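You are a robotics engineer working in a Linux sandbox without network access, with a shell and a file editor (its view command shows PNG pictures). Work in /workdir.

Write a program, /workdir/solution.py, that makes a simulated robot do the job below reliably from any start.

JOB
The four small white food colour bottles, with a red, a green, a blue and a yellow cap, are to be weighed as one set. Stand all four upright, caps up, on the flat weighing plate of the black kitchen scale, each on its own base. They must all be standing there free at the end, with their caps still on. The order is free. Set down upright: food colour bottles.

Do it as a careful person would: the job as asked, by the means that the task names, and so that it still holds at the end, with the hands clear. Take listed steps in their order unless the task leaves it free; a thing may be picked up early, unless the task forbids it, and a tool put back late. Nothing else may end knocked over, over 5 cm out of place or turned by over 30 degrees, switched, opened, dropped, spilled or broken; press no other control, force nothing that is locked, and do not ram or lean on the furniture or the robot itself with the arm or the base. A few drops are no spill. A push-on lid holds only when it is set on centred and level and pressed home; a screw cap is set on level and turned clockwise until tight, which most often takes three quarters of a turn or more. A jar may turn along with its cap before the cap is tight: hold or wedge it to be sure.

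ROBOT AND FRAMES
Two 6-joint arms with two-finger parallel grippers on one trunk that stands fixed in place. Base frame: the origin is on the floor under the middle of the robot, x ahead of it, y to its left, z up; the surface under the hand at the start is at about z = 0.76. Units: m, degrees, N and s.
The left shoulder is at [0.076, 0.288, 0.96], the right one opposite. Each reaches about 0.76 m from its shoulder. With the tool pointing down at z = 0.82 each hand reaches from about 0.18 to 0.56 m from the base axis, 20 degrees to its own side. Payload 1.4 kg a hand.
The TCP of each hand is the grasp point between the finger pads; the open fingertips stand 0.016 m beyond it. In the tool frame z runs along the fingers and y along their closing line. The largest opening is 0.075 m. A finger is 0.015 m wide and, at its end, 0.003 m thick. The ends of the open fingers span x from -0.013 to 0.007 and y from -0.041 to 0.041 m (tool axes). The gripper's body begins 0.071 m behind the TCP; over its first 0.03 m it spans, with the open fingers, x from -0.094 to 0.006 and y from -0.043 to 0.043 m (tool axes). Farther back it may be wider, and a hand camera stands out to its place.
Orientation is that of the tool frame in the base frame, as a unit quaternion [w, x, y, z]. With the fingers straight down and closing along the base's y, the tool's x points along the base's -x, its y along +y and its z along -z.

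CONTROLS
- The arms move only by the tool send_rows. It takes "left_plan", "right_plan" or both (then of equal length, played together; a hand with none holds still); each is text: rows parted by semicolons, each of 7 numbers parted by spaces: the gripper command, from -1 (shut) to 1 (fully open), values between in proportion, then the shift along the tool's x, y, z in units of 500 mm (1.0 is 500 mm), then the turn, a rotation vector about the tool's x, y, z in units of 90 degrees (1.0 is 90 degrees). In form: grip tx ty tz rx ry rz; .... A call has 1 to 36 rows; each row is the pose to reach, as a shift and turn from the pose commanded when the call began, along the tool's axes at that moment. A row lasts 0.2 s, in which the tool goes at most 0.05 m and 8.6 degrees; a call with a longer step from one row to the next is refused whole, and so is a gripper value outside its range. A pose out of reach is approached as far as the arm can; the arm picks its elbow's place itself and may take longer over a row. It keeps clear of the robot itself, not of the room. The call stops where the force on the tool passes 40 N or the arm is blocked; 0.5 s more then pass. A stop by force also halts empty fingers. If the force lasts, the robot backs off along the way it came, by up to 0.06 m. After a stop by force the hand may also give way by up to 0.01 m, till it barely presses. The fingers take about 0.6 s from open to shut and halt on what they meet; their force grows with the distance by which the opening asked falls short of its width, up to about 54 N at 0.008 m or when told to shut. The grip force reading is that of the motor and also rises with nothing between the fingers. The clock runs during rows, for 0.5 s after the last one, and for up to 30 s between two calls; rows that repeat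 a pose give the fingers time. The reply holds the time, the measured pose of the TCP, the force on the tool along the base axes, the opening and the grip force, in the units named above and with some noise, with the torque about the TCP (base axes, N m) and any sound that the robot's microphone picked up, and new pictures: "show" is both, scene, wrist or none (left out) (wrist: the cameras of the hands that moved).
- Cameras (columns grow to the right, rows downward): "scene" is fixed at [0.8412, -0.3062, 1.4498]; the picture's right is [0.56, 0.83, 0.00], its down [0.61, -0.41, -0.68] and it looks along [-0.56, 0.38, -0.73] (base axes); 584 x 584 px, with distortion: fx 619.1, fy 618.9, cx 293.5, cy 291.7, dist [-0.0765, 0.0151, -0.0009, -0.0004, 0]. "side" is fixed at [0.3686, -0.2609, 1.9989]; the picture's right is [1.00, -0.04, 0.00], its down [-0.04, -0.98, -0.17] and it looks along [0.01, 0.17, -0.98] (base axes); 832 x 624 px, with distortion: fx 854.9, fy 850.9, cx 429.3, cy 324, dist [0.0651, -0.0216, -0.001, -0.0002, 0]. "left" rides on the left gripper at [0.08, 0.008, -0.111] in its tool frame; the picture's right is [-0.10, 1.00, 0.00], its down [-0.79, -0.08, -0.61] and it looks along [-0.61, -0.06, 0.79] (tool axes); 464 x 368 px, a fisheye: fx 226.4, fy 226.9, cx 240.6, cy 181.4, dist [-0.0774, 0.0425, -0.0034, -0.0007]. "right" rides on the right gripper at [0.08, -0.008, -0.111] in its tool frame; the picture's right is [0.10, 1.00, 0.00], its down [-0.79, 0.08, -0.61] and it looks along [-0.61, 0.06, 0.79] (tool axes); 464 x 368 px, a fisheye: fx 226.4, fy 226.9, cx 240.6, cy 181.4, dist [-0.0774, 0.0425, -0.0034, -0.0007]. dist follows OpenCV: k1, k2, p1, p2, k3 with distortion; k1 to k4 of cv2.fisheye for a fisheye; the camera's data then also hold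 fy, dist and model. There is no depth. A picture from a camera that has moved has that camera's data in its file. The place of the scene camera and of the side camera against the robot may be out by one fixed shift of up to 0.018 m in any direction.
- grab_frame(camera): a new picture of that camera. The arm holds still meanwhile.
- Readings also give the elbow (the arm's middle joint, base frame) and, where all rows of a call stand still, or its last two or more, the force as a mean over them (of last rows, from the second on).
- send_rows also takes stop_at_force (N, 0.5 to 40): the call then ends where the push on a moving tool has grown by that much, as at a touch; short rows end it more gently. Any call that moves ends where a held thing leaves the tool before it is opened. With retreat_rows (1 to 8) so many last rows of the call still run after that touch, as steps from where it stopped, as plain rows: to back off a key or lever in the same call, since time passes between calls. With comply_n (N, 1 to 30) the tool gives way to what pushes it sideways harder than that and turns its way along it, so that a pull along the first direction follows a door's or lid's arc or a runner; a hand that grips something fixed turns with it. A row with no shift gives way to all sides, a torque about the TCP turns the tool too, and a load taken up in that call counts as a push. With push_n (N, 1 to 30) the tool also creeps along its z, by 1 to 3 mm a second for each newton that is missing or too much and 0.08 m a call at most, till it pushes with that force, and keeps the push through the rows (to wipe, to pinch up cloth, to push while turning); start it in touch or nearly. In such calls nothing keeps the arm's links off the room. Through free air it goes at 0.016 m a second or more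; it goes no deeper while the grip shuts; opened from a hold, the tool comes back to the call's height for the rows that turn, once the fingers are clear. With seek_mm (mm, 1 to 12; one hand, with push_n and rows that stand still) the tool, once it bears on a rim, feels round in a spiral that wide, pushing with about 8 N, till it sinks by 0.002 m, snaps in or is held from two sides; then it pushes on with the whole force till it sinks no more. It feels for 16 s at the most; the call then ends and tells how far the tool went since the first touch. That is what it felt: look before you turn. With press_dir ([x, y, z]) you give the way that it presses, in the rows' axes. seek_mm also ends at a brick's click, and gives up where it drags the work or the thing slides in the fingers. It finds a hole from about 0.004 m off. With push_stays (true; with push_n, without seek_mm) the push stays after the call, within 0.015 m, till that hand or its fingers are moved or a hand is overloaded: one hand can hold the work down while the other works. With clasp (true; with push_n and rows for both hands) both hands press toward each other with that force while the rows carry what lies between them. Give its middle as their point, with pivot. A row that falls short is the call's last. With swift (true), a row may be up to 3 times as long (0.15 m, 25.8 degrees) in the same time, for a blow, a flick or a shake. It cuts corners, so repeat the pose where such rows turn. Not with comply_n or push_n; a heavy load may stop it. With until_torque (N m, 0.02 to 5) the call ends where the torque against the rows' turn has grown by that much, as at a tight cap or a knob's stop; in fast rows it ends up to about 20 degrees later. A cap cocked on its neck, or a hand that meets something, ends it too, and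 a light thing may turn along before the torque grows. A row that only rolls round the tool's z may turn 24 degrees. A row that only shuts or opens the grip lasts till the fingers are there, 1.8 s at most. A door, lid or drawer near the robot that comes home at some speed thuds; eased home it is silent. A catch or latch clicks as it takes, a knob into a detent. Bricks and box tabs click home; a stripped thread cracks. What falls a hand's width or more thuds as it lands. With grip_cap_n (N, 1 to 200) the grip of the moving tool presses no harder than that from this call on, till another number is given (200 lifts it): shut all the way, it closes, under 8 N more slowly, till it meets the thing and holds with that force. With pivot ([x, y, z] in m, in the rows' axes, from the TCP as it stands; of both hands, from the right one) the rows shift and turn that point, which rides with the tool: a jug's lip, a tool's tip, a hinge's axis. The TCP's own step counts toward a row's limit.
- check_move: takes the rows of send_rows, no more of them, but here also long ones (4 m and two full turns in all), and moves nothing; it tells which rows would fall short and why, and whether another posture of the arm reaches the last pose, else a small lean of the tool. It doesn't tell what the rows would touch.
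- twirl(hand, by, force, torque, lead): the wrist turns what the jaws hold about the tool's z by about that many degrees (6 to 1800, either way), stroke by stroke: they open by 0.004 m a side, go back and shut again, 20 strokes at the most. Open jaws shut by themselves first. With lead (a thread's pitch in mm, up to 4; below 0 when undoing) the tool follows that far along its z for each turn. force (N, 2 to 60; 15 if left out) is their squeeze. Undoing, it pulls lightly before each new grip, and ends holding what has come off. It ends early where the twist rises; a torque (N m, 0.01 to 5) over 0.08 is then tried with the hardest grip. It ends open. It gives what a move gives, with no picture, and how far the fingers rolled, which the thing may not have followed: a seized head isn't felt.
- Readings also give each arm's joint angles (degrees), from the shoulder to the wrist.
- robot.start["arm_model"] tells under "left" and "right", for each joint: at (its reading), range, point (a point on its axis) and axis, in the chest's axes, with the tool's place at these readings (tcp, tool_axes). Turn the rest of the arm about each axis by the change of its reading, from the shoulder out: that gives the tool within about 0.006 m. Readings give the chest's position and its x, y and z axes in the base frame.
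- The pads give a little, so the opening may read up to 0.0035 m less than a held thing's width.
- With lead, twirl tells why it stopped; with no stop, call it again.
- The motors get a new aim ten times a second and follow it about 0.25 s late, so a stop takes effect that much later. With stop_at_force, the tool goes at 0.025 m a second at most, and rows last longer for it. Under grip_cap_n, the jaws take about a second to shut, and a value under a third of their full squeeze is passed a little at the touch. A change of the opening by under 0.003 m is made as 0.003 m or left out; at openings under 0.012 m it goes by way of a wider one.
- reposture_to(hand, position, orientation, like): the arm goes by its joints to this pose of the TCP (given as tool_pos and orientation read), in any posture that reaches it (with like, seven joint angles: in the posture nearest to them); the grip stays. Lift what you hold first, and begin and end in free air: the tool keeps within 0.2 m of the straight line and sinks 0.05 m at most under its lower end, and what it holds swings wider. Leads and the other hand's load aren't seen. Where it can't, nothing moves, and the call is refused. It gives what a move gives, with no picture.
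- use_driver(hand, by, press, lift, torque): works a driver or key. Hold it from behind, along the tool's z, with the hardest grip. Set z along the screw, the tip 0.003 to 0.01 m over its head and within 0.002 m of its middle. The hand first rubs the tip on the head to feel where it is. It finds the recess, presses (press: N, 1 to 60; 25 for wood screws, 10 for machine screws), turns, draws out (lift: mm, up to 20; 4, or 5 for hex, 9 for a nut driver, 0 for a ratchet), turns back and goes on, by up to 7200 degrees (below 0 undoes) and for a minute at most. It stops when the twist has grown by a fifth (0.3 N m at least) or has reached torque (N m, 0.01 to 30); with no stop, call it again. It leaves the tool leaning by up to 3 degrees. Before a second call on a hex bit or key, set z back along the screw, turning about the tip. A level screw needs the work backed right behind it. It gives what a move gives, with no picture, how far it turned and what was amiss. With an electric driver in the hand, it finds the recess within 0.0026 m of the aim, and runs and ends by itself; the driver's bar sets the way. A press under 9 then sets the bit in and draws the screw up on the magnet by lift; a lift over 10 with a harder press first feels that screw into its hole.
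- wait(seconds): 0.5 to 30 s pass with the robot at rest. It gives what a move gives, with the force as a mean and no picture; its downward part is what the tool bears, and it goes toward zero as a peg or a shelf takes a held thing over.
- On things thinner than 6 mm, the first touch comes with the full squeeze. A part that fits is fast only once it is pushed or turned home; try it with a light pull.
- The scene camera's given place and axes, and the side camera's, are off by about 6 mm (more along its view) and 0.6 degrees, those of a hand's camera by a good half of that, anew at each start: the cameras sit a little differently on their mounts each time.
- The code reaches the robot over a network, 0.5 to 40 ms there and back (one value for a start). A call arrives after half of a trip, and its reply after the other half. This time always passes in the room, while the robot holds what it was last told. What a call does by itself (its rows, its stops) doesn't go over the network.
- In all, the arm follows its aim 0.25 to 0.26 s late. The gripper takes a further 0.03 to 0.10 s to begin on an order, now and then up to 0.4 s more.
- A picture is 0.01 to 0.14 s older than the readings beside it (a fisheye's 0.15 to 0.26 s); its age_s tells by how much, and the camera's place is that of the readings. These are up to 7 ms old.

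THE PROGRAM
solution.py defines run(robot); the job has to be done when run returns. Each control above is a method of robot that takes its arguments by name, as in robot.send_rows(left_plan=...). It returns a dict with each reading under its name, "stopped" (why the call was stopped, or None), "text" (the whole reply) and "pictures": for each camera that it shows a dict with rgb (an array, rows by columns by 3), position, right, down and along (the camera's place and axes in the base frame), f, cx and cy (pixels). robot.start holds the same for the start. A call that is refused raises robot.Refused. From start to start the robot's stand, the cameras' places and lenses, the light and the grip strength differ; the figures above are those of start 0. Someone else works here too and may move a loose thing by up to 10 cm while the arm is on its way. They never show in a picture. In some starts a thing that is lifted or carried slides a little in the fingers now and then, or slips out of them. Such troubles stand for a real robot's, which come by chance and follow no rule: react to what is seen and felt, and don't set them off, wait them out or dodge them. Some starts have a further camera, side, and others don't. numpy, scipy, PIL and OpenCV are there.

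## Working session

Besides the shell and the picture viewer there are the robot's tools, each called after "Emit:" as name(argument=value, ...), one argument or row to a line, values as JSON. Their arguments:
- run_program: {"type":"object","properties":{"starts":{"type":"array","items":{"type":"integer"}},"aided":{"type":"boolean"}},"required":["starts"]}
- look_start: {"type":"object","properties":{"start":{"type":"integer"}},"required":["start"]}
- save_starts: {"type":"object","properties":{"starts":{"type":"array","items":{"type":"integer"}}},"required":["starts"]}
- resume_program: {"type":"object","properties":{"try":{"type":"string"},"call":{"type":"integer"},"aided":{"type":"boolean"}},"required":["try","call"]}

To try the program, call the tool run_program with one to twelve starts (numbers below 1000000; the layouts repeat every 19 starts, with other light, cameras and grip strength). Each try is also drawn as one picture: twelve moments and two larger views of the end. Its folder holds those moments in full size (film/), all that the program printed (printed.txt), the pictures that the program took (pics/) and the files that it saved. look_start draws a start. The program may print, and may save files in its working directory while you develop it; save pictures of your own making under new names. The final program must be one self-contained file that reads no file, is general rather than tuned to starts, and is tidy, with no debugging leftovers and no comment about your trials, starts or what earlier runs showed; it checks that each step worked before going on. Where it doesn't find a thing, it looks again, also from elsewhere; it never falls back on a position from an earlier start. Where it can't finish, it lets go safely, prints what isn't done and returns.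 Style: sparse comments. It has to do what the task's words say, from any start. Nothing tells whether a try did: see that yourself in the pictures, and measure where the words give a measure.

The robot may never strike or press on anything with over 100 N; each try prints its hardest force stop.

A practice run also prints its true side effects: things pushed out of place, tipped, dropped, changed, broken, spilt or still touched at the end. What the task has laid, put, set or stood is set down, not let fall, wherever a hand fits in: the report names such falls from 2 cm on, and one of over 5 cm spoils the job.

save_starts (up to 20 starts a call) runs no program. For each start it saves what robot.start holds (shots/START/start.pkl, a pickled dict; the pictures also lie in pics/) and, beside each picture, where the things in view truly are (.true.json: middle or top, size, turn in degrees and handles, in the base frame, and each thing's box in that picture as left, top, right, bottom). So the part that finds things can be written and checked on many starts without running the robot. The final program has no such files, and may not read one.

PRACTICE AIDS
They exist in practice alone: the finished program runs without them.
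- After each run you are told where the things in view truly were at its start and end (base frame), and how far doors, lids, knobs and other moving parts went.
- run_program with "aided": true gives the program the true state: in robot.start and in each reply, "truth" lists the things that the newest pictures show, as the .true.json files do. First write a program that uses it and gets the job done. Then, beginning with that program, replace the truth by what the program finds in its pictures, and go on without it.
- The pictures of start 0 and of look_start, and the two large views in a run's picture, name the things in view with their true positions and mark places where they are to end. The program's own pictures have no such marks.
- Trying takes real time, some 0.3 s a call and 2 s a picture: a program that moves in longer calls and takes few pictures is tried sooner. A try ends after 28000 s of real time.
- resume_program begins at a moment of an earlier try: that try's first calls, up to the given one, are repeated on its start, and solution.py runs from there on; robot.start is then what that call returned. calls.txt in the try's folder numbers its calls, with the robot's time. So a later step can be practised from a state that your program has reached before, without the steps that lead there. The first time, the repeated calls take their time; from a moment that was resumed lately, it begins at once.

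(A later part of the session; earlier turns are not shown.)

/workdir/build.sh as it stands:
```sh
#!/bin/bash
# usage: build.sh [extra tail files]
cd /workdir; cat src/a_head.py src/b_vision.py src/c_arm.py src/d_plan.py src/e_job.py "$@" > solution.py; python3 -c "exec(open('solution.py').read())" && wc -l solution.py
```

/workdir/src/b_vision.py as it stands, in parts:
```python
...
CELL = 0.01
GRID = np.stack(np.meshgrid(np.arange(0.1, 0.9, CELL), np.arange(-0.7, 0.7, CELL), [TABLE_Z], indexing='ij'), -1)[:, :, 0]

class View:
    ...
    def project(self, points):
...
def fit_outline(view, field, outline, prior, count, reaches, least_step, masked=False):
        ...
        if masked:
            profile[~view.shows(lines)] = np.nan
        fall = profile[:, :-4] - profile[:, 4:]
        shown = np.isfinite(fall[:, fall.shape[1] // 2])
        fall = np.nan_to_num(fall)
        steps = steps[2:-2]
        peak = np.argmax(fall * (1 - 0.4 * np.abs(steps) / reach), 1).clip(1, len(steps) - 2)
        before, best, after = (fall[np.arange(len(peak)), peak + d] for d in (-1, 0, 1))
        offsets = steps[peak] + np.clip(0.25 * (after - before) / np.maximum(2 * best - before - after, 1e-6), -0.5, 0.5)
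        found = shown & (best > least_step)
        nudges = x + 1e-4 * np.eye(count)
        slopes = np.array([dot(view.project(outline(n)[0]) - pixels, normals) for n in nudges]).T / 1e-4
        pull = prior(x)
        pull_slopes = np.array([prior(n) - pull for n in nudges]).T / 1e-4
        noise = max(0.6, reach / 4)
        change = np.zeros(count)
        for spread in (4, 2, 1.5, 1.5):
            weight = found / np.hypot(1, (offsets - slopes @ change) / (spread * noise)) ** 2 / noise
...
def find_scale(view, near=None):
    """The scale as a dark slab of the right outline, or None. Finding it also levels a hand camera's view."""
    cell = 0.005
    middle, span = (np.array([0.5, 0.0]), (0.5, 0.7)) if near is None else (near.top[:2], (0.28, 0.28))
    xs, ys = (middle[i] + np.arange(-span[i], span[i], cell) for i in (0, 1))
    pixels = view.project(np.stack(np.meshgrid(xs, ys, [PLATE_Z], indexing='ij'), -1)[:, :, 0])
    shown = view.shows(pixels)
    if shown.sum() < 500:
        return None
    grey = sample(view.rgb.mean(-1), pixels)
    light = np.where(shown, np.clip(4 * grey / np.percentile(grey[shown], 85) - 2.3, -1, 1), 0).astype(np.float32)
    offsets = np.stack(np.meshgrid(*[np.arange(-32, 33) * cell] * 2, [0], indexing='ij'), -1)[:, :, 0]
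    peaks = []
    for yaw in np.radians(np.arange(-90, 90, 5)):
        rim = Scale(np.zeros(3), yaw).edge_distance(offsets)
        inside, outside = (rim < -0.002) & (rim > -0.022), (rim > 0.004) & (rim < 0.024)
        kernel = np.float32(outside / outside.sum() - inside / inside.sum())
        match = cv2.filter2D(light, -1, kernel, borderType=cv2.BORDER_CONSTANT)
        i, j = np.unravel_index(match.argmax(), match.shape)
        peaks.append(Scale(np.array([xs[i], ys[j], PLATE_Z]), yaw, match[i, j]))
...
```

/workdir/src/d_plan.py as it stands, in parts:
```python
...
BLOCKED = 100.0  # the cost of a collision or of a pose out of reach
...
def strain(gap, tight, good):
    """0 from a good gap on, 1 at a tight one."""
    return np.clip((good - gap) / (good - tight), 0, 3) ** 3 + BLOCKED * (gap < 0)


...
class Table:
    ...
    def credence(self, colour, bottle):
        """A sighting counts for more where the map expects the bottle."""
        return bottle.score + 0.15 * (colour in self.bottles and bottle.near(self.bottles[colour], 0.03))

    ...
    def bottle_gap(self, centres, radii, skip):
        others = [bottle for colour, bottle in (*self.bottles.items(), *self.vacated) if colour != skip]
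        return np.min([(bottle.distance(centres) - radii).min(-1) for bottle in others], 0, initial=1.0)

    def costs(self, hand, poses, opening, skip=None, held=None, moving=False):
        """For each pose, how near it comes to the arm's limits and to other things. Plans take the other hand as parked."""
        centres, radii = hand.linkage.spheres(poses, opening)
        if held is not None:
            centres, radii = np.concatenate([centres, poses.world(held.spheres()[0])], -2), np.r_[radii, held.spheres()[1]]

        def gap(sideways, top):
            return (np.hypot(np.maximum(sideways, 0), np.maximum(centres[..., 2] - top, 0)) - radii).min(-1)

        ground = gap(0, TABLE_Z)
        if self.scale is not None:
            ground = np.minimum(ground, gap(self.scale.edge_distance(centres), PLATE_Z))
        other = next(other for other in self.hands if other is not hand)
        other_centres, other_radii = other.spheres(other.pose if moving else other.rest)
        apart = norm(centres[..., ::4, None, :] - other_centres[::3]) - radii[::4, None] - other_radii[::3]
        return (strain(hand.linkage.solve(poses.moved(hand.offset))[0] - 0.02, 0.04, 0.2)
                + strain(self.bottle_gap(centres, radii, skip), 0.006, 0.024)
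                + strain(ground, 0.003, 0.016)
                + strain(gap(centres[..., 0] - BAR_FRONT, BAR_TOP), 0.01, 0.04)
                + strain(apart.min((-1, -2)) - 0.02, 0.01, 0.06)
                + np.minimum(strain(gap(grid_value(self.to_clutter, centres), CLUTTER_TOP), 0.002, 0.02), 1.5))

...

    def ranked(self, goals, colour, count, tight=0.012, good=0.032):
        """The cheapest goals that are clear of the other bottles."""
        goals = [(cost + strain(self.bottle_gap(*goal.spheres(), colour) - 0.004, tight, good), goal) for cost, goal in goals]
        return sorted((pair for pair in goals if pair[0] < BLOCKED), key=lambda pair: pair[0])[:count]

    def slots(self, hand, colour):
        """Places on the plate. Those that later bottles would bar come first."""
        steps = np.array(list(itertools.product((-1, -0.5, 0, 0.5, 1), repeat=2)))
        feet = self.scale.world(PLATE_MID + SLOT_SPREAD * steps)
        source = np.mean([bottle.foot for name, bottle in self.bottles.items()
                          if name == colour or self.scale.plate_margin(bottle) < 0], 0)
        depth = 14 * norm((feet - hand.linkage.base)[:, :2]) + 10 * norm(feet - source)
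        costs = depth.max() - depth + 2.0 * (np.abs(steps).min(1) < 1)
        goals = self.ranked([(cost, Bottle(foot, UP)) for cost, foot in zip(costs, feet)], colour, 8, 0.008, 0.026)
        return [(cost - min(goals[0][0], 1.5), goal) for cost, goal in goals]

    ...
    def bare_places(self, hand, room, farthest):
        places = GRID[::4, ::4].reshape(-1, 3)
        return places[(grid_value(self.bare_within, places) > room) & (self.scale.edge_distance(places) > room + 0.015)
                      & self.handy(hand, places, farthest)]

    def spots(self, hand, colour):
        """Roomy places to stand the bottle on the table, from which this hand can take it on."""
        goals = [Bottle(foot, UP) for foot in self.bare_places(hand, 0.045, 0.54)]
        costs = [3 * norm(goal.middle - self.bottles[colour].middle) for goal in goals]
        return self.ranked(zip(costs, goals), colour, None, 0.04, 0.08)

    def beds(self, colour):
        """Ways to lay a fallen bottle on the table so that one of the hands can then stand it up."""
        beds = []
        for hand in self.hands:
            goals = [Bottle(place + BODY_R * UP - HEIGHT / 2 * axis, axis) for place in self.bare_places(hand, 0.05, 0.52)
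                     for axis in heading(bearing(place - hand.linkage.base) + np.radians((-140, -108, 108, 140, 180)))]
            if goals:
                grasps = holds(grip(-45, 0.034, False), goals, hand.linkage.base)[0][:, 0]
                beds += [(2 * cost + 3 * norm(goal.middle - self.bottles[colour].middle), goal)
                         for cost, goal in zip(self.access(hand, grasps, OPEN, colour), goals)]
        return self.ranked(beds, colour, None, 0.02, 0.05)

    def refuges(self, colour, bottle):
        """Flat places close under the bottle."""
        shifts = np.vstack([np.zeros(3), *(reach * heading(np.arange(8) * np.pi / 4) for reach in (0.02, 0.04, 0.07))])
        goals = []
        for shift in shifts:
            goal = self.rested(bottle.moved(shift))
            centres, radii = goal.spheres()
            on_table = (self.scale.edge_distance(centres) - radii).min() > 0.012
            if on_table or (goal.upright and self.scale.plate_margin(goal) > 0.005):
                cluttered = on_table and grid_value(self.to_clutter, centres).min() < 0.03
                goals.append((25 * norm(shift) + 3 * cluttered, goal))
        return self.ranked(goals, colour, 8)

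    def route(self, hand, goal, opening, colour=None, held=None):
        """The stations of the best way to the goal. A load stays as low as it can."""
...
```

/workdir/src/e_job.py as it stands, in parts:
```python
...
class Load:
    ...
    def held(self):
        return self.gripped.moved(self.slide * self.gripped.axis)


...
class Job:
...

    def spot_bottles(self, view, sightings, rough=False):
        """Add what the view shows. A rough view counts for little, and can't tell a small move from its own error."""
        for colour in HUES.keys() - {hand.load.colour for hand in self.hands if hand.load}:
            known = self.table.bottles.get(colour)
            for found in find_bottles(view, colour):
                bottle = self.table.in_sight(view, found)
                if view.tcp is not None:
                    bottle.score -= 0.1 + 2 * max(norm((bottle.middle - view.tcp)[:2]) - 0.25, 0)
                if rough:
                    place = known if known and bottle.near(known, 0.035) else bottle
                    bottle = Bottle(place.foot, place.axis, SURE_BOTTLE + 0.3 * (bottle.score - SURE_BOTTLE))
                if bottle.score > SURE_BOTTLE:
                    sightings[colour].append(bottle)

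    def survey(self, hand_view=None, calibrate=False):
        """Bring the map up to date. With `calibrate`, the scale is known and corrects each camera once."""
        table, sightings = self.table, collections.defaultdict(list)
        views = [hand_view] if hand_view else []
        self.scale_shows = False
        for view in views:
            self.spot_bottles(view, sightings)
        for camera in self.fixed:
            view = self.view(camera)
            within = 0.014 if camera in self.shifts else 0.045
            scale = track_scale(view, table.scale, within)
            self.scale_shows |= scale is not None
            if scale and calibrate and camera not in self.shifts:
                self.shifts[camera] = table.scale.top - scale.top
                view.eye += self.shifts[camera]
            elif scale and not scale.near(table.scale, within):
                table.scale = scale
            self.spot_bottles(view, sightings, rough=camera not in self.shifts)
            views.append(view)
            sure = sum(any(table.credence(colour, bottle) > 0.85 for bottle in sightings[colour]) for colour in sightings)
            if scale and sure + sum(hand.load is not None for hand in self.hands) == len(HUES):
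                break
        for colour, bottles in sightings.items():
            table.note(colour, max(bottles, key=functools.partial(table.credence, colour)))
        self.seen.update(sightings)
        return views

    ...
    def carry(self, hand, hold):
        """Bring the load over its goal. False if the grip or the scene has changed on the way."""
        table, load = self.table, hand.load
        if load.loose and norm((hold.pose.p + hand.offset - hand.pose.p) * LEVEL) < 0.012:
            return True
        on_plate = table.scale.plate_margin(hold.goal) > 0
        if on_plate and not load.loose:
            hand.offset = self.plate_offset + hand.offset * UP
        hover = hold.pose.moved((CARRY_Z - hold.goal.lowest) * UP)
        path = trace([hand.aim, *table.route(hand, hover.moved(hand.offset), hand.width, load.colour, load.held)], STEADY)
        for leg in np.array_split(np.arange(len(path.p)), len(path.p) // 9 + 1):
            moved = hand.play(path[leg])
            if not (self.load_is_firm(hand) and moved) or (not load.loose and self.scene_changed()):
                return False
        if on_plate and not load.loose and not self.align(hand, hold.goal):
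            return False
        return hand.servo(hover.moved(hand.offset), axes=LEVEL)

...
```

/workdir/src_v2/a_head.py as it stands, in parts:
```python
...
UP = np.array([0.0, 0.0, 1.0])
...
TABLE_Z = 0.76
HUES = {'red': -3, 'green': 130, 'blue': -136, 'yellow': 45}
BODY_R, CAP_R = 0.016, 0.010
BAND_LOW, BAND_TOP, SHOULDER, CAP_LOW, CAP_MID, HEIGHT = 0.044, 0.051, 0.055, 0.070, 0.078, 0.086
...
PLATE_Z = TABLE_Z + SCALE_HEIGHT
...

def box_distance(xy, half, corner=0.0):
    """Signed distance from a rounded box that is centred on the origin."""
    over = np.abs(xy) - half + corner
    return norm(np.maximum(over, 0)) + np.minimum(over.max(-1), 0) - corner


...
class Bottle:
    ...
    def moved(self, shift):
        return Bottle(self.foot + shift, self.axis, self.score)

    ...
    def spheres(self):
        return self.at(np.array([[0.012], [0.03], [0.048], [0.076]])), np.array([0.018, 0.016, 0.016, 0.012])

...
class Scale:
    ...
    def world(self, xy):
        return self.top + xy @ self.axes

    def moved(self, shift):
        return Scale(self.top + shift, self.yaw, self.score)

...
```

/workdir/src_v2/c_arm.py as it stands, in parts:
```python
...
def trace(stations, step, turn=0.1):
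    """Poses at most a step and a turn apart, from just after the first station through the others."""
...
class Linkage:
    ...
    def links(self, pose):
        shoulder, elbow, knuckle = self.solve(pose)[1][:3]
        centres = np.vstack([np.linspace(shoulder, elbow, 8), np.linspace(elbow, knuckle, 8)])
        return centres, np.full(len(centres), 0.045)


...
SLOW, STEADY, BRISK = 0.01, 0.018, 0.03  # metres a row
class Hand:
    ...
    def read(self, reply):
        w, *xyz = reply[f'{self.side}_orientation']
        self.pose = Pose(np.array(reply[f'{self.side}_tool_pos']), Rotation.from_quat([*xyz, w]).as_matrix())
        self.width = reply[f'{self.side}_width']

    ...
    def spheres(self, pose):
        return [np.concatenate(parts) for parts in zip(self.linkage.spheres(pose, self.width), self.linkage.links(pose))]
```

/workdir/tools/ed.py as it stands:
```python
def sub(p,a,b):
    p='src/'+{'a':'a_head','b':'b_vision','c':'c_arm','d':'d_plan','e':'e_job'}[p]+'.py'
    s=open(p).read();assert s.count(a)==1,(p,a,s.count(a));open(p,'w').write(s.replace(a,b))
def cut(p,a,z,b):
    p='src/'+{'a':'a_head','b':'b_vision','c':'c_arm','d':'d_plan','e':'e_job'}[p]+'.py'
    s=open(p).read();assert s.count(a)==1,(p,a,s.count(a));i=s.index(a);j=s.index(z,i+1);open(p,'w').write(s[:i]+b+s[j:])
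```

```bash
cd /workdir && cat > /tmp/e4.py <<'EOF'
exec(open('tools/ed.py').read())
sub('a','''def box_distance(''','''def lattice(xs, ys, z):
    return np.stack(np.meshgrid(xs, ys, [z], indexing='ij'), -1)[:, :, 0]


def box_distance(''')
sub('b',"GRID = np.stack(np.meshgrid(np.arange(0.1, 0.9, CELL), np.arange(-0.7, 0.7, CELL), [TABLE_Z], indexing='ij'), -1)[:, :, 0]",
        "GRID = lattice(np.arange(0.1, 0.9, CELL), np.arange(-0.7, 0.7, CELL), TABLE_Z)")
sub('b',"view.project(np.stack(np.meshgrid(xs, ys, [PLATE_Z], indexing='ij'), -1)[:, :, 0])","view.project(lattice(xs, ys, PLATE_Z))")
sub('b',"np.stack(np.meshgrid(*[np.arange(-32, 33) * cell] * 2, [0], indexing='ij'), -1)[:, :, 0]","lattice(np.arange(-32, 33) * cell, np.arange(-32, 33) * cell, 0)")
sub('b','''        offsets = steps[peak] + np.clip(0.25 * (after - before) / np.maximum(2 * best - before - after, 1e-6), -0.5, 0.5)
''','''        curvature = np.maximum(2 * best - before - after, 1e-6)
        offsets = steps[peak] + np.clip(0.25 * (after - before) / curvature, -0.5, 0.5)
''')
sub('c','''        return [np.concatenate(parts) for parts in zip(self.linkage.spheres(pose, self.width), self.linkage.links(pose))]
''','''        hand, links = self.linkage.spheres(pose, self.width), self.linkage.links(pose)
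        return [np.concatenate(parts) for parts in zip(hand, links)]
''')
sub('d','''        """For each pose, how near it comes to the arm's limits and to other things. Plans take the other hand as parked."""
''','''        """How near each pose comes to the arm's limits and to other things. Plans take the other hand as parked."""
''')
sub('d','''            centres, radii = np.concatenate([centres, poses.world(held.spheres()[0])], -2), np.r_[radii, held.spheres()[1]]
''','''            held_centres, held_radii = held.spheres()
            centres, radii = np.concatenate([centres, poses.world(held_centres)], -2), np.r_[radii, held_radii]
''')
sub('d','''    def ranked(self, goals, colour, count, tight=0.012, good=0.032):
        """The cheapest goals that are clear of the other bottles."""
        goals = [(cost + strain(self.bottle_gap(*goal.spheres(), colour) - 0.004, tight, good), goal) for cost, goal in goals]
        return sorted((pair for pair in goals if pair[0] < BLOCKED), key=lambda pair: pair[0])[:count]
''','''    def ranked(self, goals, colour, tight, good):
        """The goals that are clear of the other bottles, cheapest first."""
        goals = [(cost + strain(self.bottle_gap(*goal.spheres(), colour) - 0.004, tight, good), goal)
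                 for cost, goal in goals]
        return sorted((pair for pair in goals if pair[0] < BLOCKED), key=lambda pair: pair[0])
''')
sub('d',"colour, 8, 0.008, 0.026)","colour, 0.008, 0.026)[:8]")
sub('d',"colour, None, 0.04, 0.08)","colour, 0.04, 0.08)")
sub('d',"colour, None, 0.02, 0.05)","colour, 0.02, 0.05)")
sub('d',"return self.ranked(goals, colour, 8)","return self.ranked(goals, colour, 0.012, 0.032)[:8]")
sub('d','''            goals = [Bottle(place + BODY_R * UP - HEIGHT / 2 * axis, axis) for place in self.bare_places(hand, 0.05, 0.52)
''','''            goals = [Bottle(place + BODY_R * UP - HEIGHT / 2 * axis, axis)
                     for place in self.bare_places(hand, 0.05, 0.52)
''')
sub('e','''            sure = sum(any(table.credence(colour, bottle) > 0.85 for bottle in sightings[colour]) for colour in sightings)
            if scale and sure + sum(hand.load is not None for hand in self.hands) == len(HUES):
                break
''','''            sure = {colour for colour, bottles in sightings.items()
                    if any(table.credence(colour, bottle) > 0.85 for bottle in bottles)}
            if scale and sure == self.unheld():
                break
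''')
sub('e',"        for colour in HUES.keys() - {hand.load.colour for hand in self.hands if hand.load}:\n","        for colour in self.unheld():\n")
sub('e','''    def spot_bottles(''','''    def unheld(self):
        return HUES.keys() - {hand.load.colour for hand in self.hands if hand.load}

    def spot_bottles(''')
sub('e','''        path = trace([hand.aim, *table.route(hand, hover.moved(hand.offset), hand.width, load.colour, load.held)], STEADY)
''','''        stations = table.route(hand, hover.moved(hand.offset), hand.width, load.colour, load.held)
        path = trace([hand.aim, *stations], STEADY)
''')
EOF
python3 /tmp/e4.py && ./build.sh && awk 'length>120{print FILENAME":"FNR": "length}' src/*.py; sed -n 1,200p src/e_job.py
```

```text
1453 solution.py
# ---------------------------------------------------------------- the job

ROUNDS = 20
AWKWARD = 12.0  # a transfer of this cost waits until there is no other
EMPTY, FULL_GRIP = 0.008, (0.026, 0.038)  # finger openings: on nothing, and on a bottle's body
SEARCH_PLACES = np.array([(x, y, TABLE_Z) for y in (0, -0.3, 0.3) for x in (0.55, 0.3)])


@dataclass
class Load:
    """A bottle in the fingers: how it was gripped (in the tool's axes) and how far it has slid since."""
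    colour: str
    gripped: Bottle
    first_band: np.ndarray
    slide: float = 0.0
    loose: bool = False
    going_back: bool = False

    @property
    def held(self):
        return self.gripped.moved(self.slide * self.gripped.axis)


def watch_pose(hand, point, height=0.2):
    """A pose from which the hand's camera overlooks the point."""
    base = hand.linkage.base
    outward = (point - base) * LEVEL
    radius = np.clip(norm(outward) - 0.1, 0.21, 0.41)
    return Pose(np.r_[base[:2], TABLE_Z + height] + radius * unit(outward), tool_axes(unit(outward), 0.05))


def alike(first, second, distance, turn):
    return norm(first.p - second.p) < distance and norm(turn_between(first, second)) < turn


class Job:
    def __init__(self, robot):
        self.robot = robot
        self.hands = [Hand(robot, side) for side in ('left', 'right')]
        self.main = self.hands[1]
        self.table = Table(self.hands)
        self.fixed = [camera for camera in ('scene', 'side') if camera in robot.start['pictures']]
        self.shifts = {}  # what brings a fixed camera into the main hand's frame
        self.calibrated = False
        self.plate_offset = np.zeros(3)
        self.seen = set()
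        self.placed = set()
        self.misses = collections.Counter()
        self.scale_shows = False
        self.searches, self.clearings, self.returns = 3, 3, 2

    # ------------------------------------------------------------ looking

    def view(self, camera):
        picture = self.robot.grab_frame(camera=camera)['pictures'][camera]
        owner = next((hand for hand in self.hands if hand.side == camera), None)
        if owner:
            view = View(picture, owner.pose.R @ owner.camera_shift, owner.pose.p)
        else:
            view = View(picture, self.shifts.get(camera, 0.0))
        for hand in self.hands:
            centres, radii = hand.spheres(hand.pose)
            if hand is owner:
                view.hide(centres[:GRIPPER_SPHERES], radii[:GRIPPER_SPHERES], 0.004)
            else:
                view.hide(centres, radii, 0.02)
        return view

    def nearest_hand(self, point):
        return min(self.hands, key=lambda hand: norm(point - hand.linkage.base))

    def viewpoints(self, places):
        """Take a hand's camera over each place in turn."""
        for place in places:
            hand = self.nearest_hand(place)
            self.travel(hand, watch_pose(hand, place))
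            yield self.view(hand.side)

    def locate_scale(self):
        for hand in self.hands:
            self.park(hand)
        for view in itertools.chain(map(self.view, self.fixed), self.viewpoints(SEARCH_PLACES)):
            self.table.scale = find_scale(view)
            if self.table.scale is not None:
                self.main = self.nearest_hand(self.table.scale.top)
                return True
        return False

    def unheld(self):
        return HUES.keys() - {hand.load.colour for hand in self.hands if hand.load}

    def spot_bottles(self, view, sightings, rough=False):
        """Add what the view shows. A rough view counts for little, and can't tell a small move from its own error."""
        for colour in self.unheld():
            known = self.table.bottles.get(colour)
            for found in find_bottles(view, colour):
                bottle = self.table.in_sight(view, found)
                if view.tcp is not None:
                    bottle.score -= 0.1 + 2 * max(norm((bottle.middle - view.tcp)[:2]) - 0.25, 0)
                if rough:
                    place = known if known and bottle.near(known, 0.035) else bottle
                    bottle = Bottle(place.foot, place.axis, SURE_BOTTLE + 0.3 * (bottle.score - SURE_BOTTLE))
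                if bottle.score > SURE_BOTTLE:
                    sightings[colour].append(bottle)

    def survey(self, hand_view=None, calibrate=False):
        """Bring the map up to date. With `calibrate`, the scale is known and corrects each camera once."""
        table, sightings = self.table, collections.defaultdict(list)
        views = [hand_view] if hand_view else []
        self.scale_shows = False
        for view in views:
            self.spot_bottles(view, sightings)
        for camera in self.fixed:
            view = self.view(camera)
            within = 0.014 if camera in self.shifts else 0.045
            scale = track_scale(view, table.scale, within)
            self.scale_shows |= scale is not None
            if scale and calibrate and camera not in self.shifts:
                self.shifts[camera] = table.scale.top - scale.top
                view.eye += self.shifts[camera]
            elif scale and not scale.near(table.scale, within):
                table.scale = scale
            self.spot_bottles(view, sightings, rough=camera not in self.shifts)
            views.append(view)
            sure = {colour for colour, bottles in sightings.items()
                    if any(table.credence(colour, bottle) > 0.85 for bottle in bottles)}
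            if scale and sure == self.unheld():
                break
        for colour, bottles in sightings.items():
            table.note(colour, max(bottles, key=functools.partial(table.credence, colour)))
        self.seen.update(sightings)
        return views

    def scene_changed(self):
        scale, moves = self.table.scale, len(self.table.vacated)
        self.survey()
        return self.table.scale is not scale or len(self.table.vacated) > moves

    def take_stock(self):
        """Look down on the scale with the main hand, and hunt for any bottle that doesn't show."""
        hand, table = self.main, self.table
        for height in (0.2, 0.25):
            self.travel(hand, watch_pose(hand, table.scale.top, height))
            view = self.view(hand.side)
            for bottle in table.bottles.values():
                view.hide(*bottle.spheres(), 0.01)
            scale = find_scale(view, table.scale)
            if scale:
                if not self.calibrated:
                    table.scale, self.calibrated = facing(view, scale), True
                elif scale.score > SURE_MOVE and not scale.near(table.scale, 0.015):
                    table.scale = scale
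                view.eye += table.scale.top - scale.top
                break
        self.seen = set()
        table.chart(self.survey(view, calibrate=scale is not None))
        missing = HUES.keys() - self.seen
        if missing:
            places = [table.bottles[colour].middle for colour in missing if colour in table.bottles]
            if self.searches:
                self.searches -= 1
                places += [*SEARCH_PLACES]
            for view in self.viewpoints(places):
                self.survey(view)
                if self.seen == HUES.keys():
                    break
        table.bottles = {colour: table.bottles[colour] for colour in HUES if colour in self.seen}
        table.vacated = []

    def sight(self, hand, colour, within):
        """Find a bottle from close by, in the frame of the hand's own readings."""
        table = self.table
        known = table.bottles[colour]
        found = [bottle.squared() for bottle in find_bottles(self.view(hand.side), colour)
                 if bottle.score > SURE_BOTTLE and norm(bottle.middle - hand.offset - known.middle) < within]
        if not found:
            return False
        bottle = max(found, key=lambda bottle: table.credence(colour, bottle.moved(-hand.offset)))
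        if bottle.near(known, 0.045):
            hand.offset = bottle.middle - known.middle
        table.bottles[colour] = table.rested(bottle.moved(-hand.offset))
        hand.offset = bottle.middle - table.bottles[colour].middle
        return True

    def align(self, hand, goal):
        """Measure the scale from just over the goal, where the arm's errors count. False if it isn't there."""
        view, scale = self.view(hand.side), self.table.scale
        view.eye, view.tcp = view.eye - hand.offset * UP, view.tcp - hand.offset * UP
        for colour, bottle in self.table.bottles.items():
            if colour == hand.load.colour:
                bottle = hand.pose.carry(hand.load.held).moved(-hand.offset)
            view.hide(*bottle.moved(hand.offset * LEVEL).spheres(), 0.006)
        expected = scale.moved(hand.offset * LEVEL)
        fit = track_scale(view, expected, 0.028)
        if fit and not fit.near(expected, 0.028):
            self.table.scale = fit.moved(-hand.offset * LEVEL)
            return False
        if fit:
            self.plate_offset = (fit.world(scale.local(goal.foot)) - goal.foot) * LEVEL
            hand.offset = self.plate_offset + hand.offset * UP
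```

```bash
cd /workdir && python3 - <<'EOF'
exec(open('tools/ed.py').read())
sub('e',"self.searches, self.clearings, self.returns = 3, 3, 2\n","self.searches, self.clearings, self.returns = 3, 3, 2  # how often each remedy may still be used\n")
EOF
./build.sh tools/tail.py
```

```text
1533 solution.py
```

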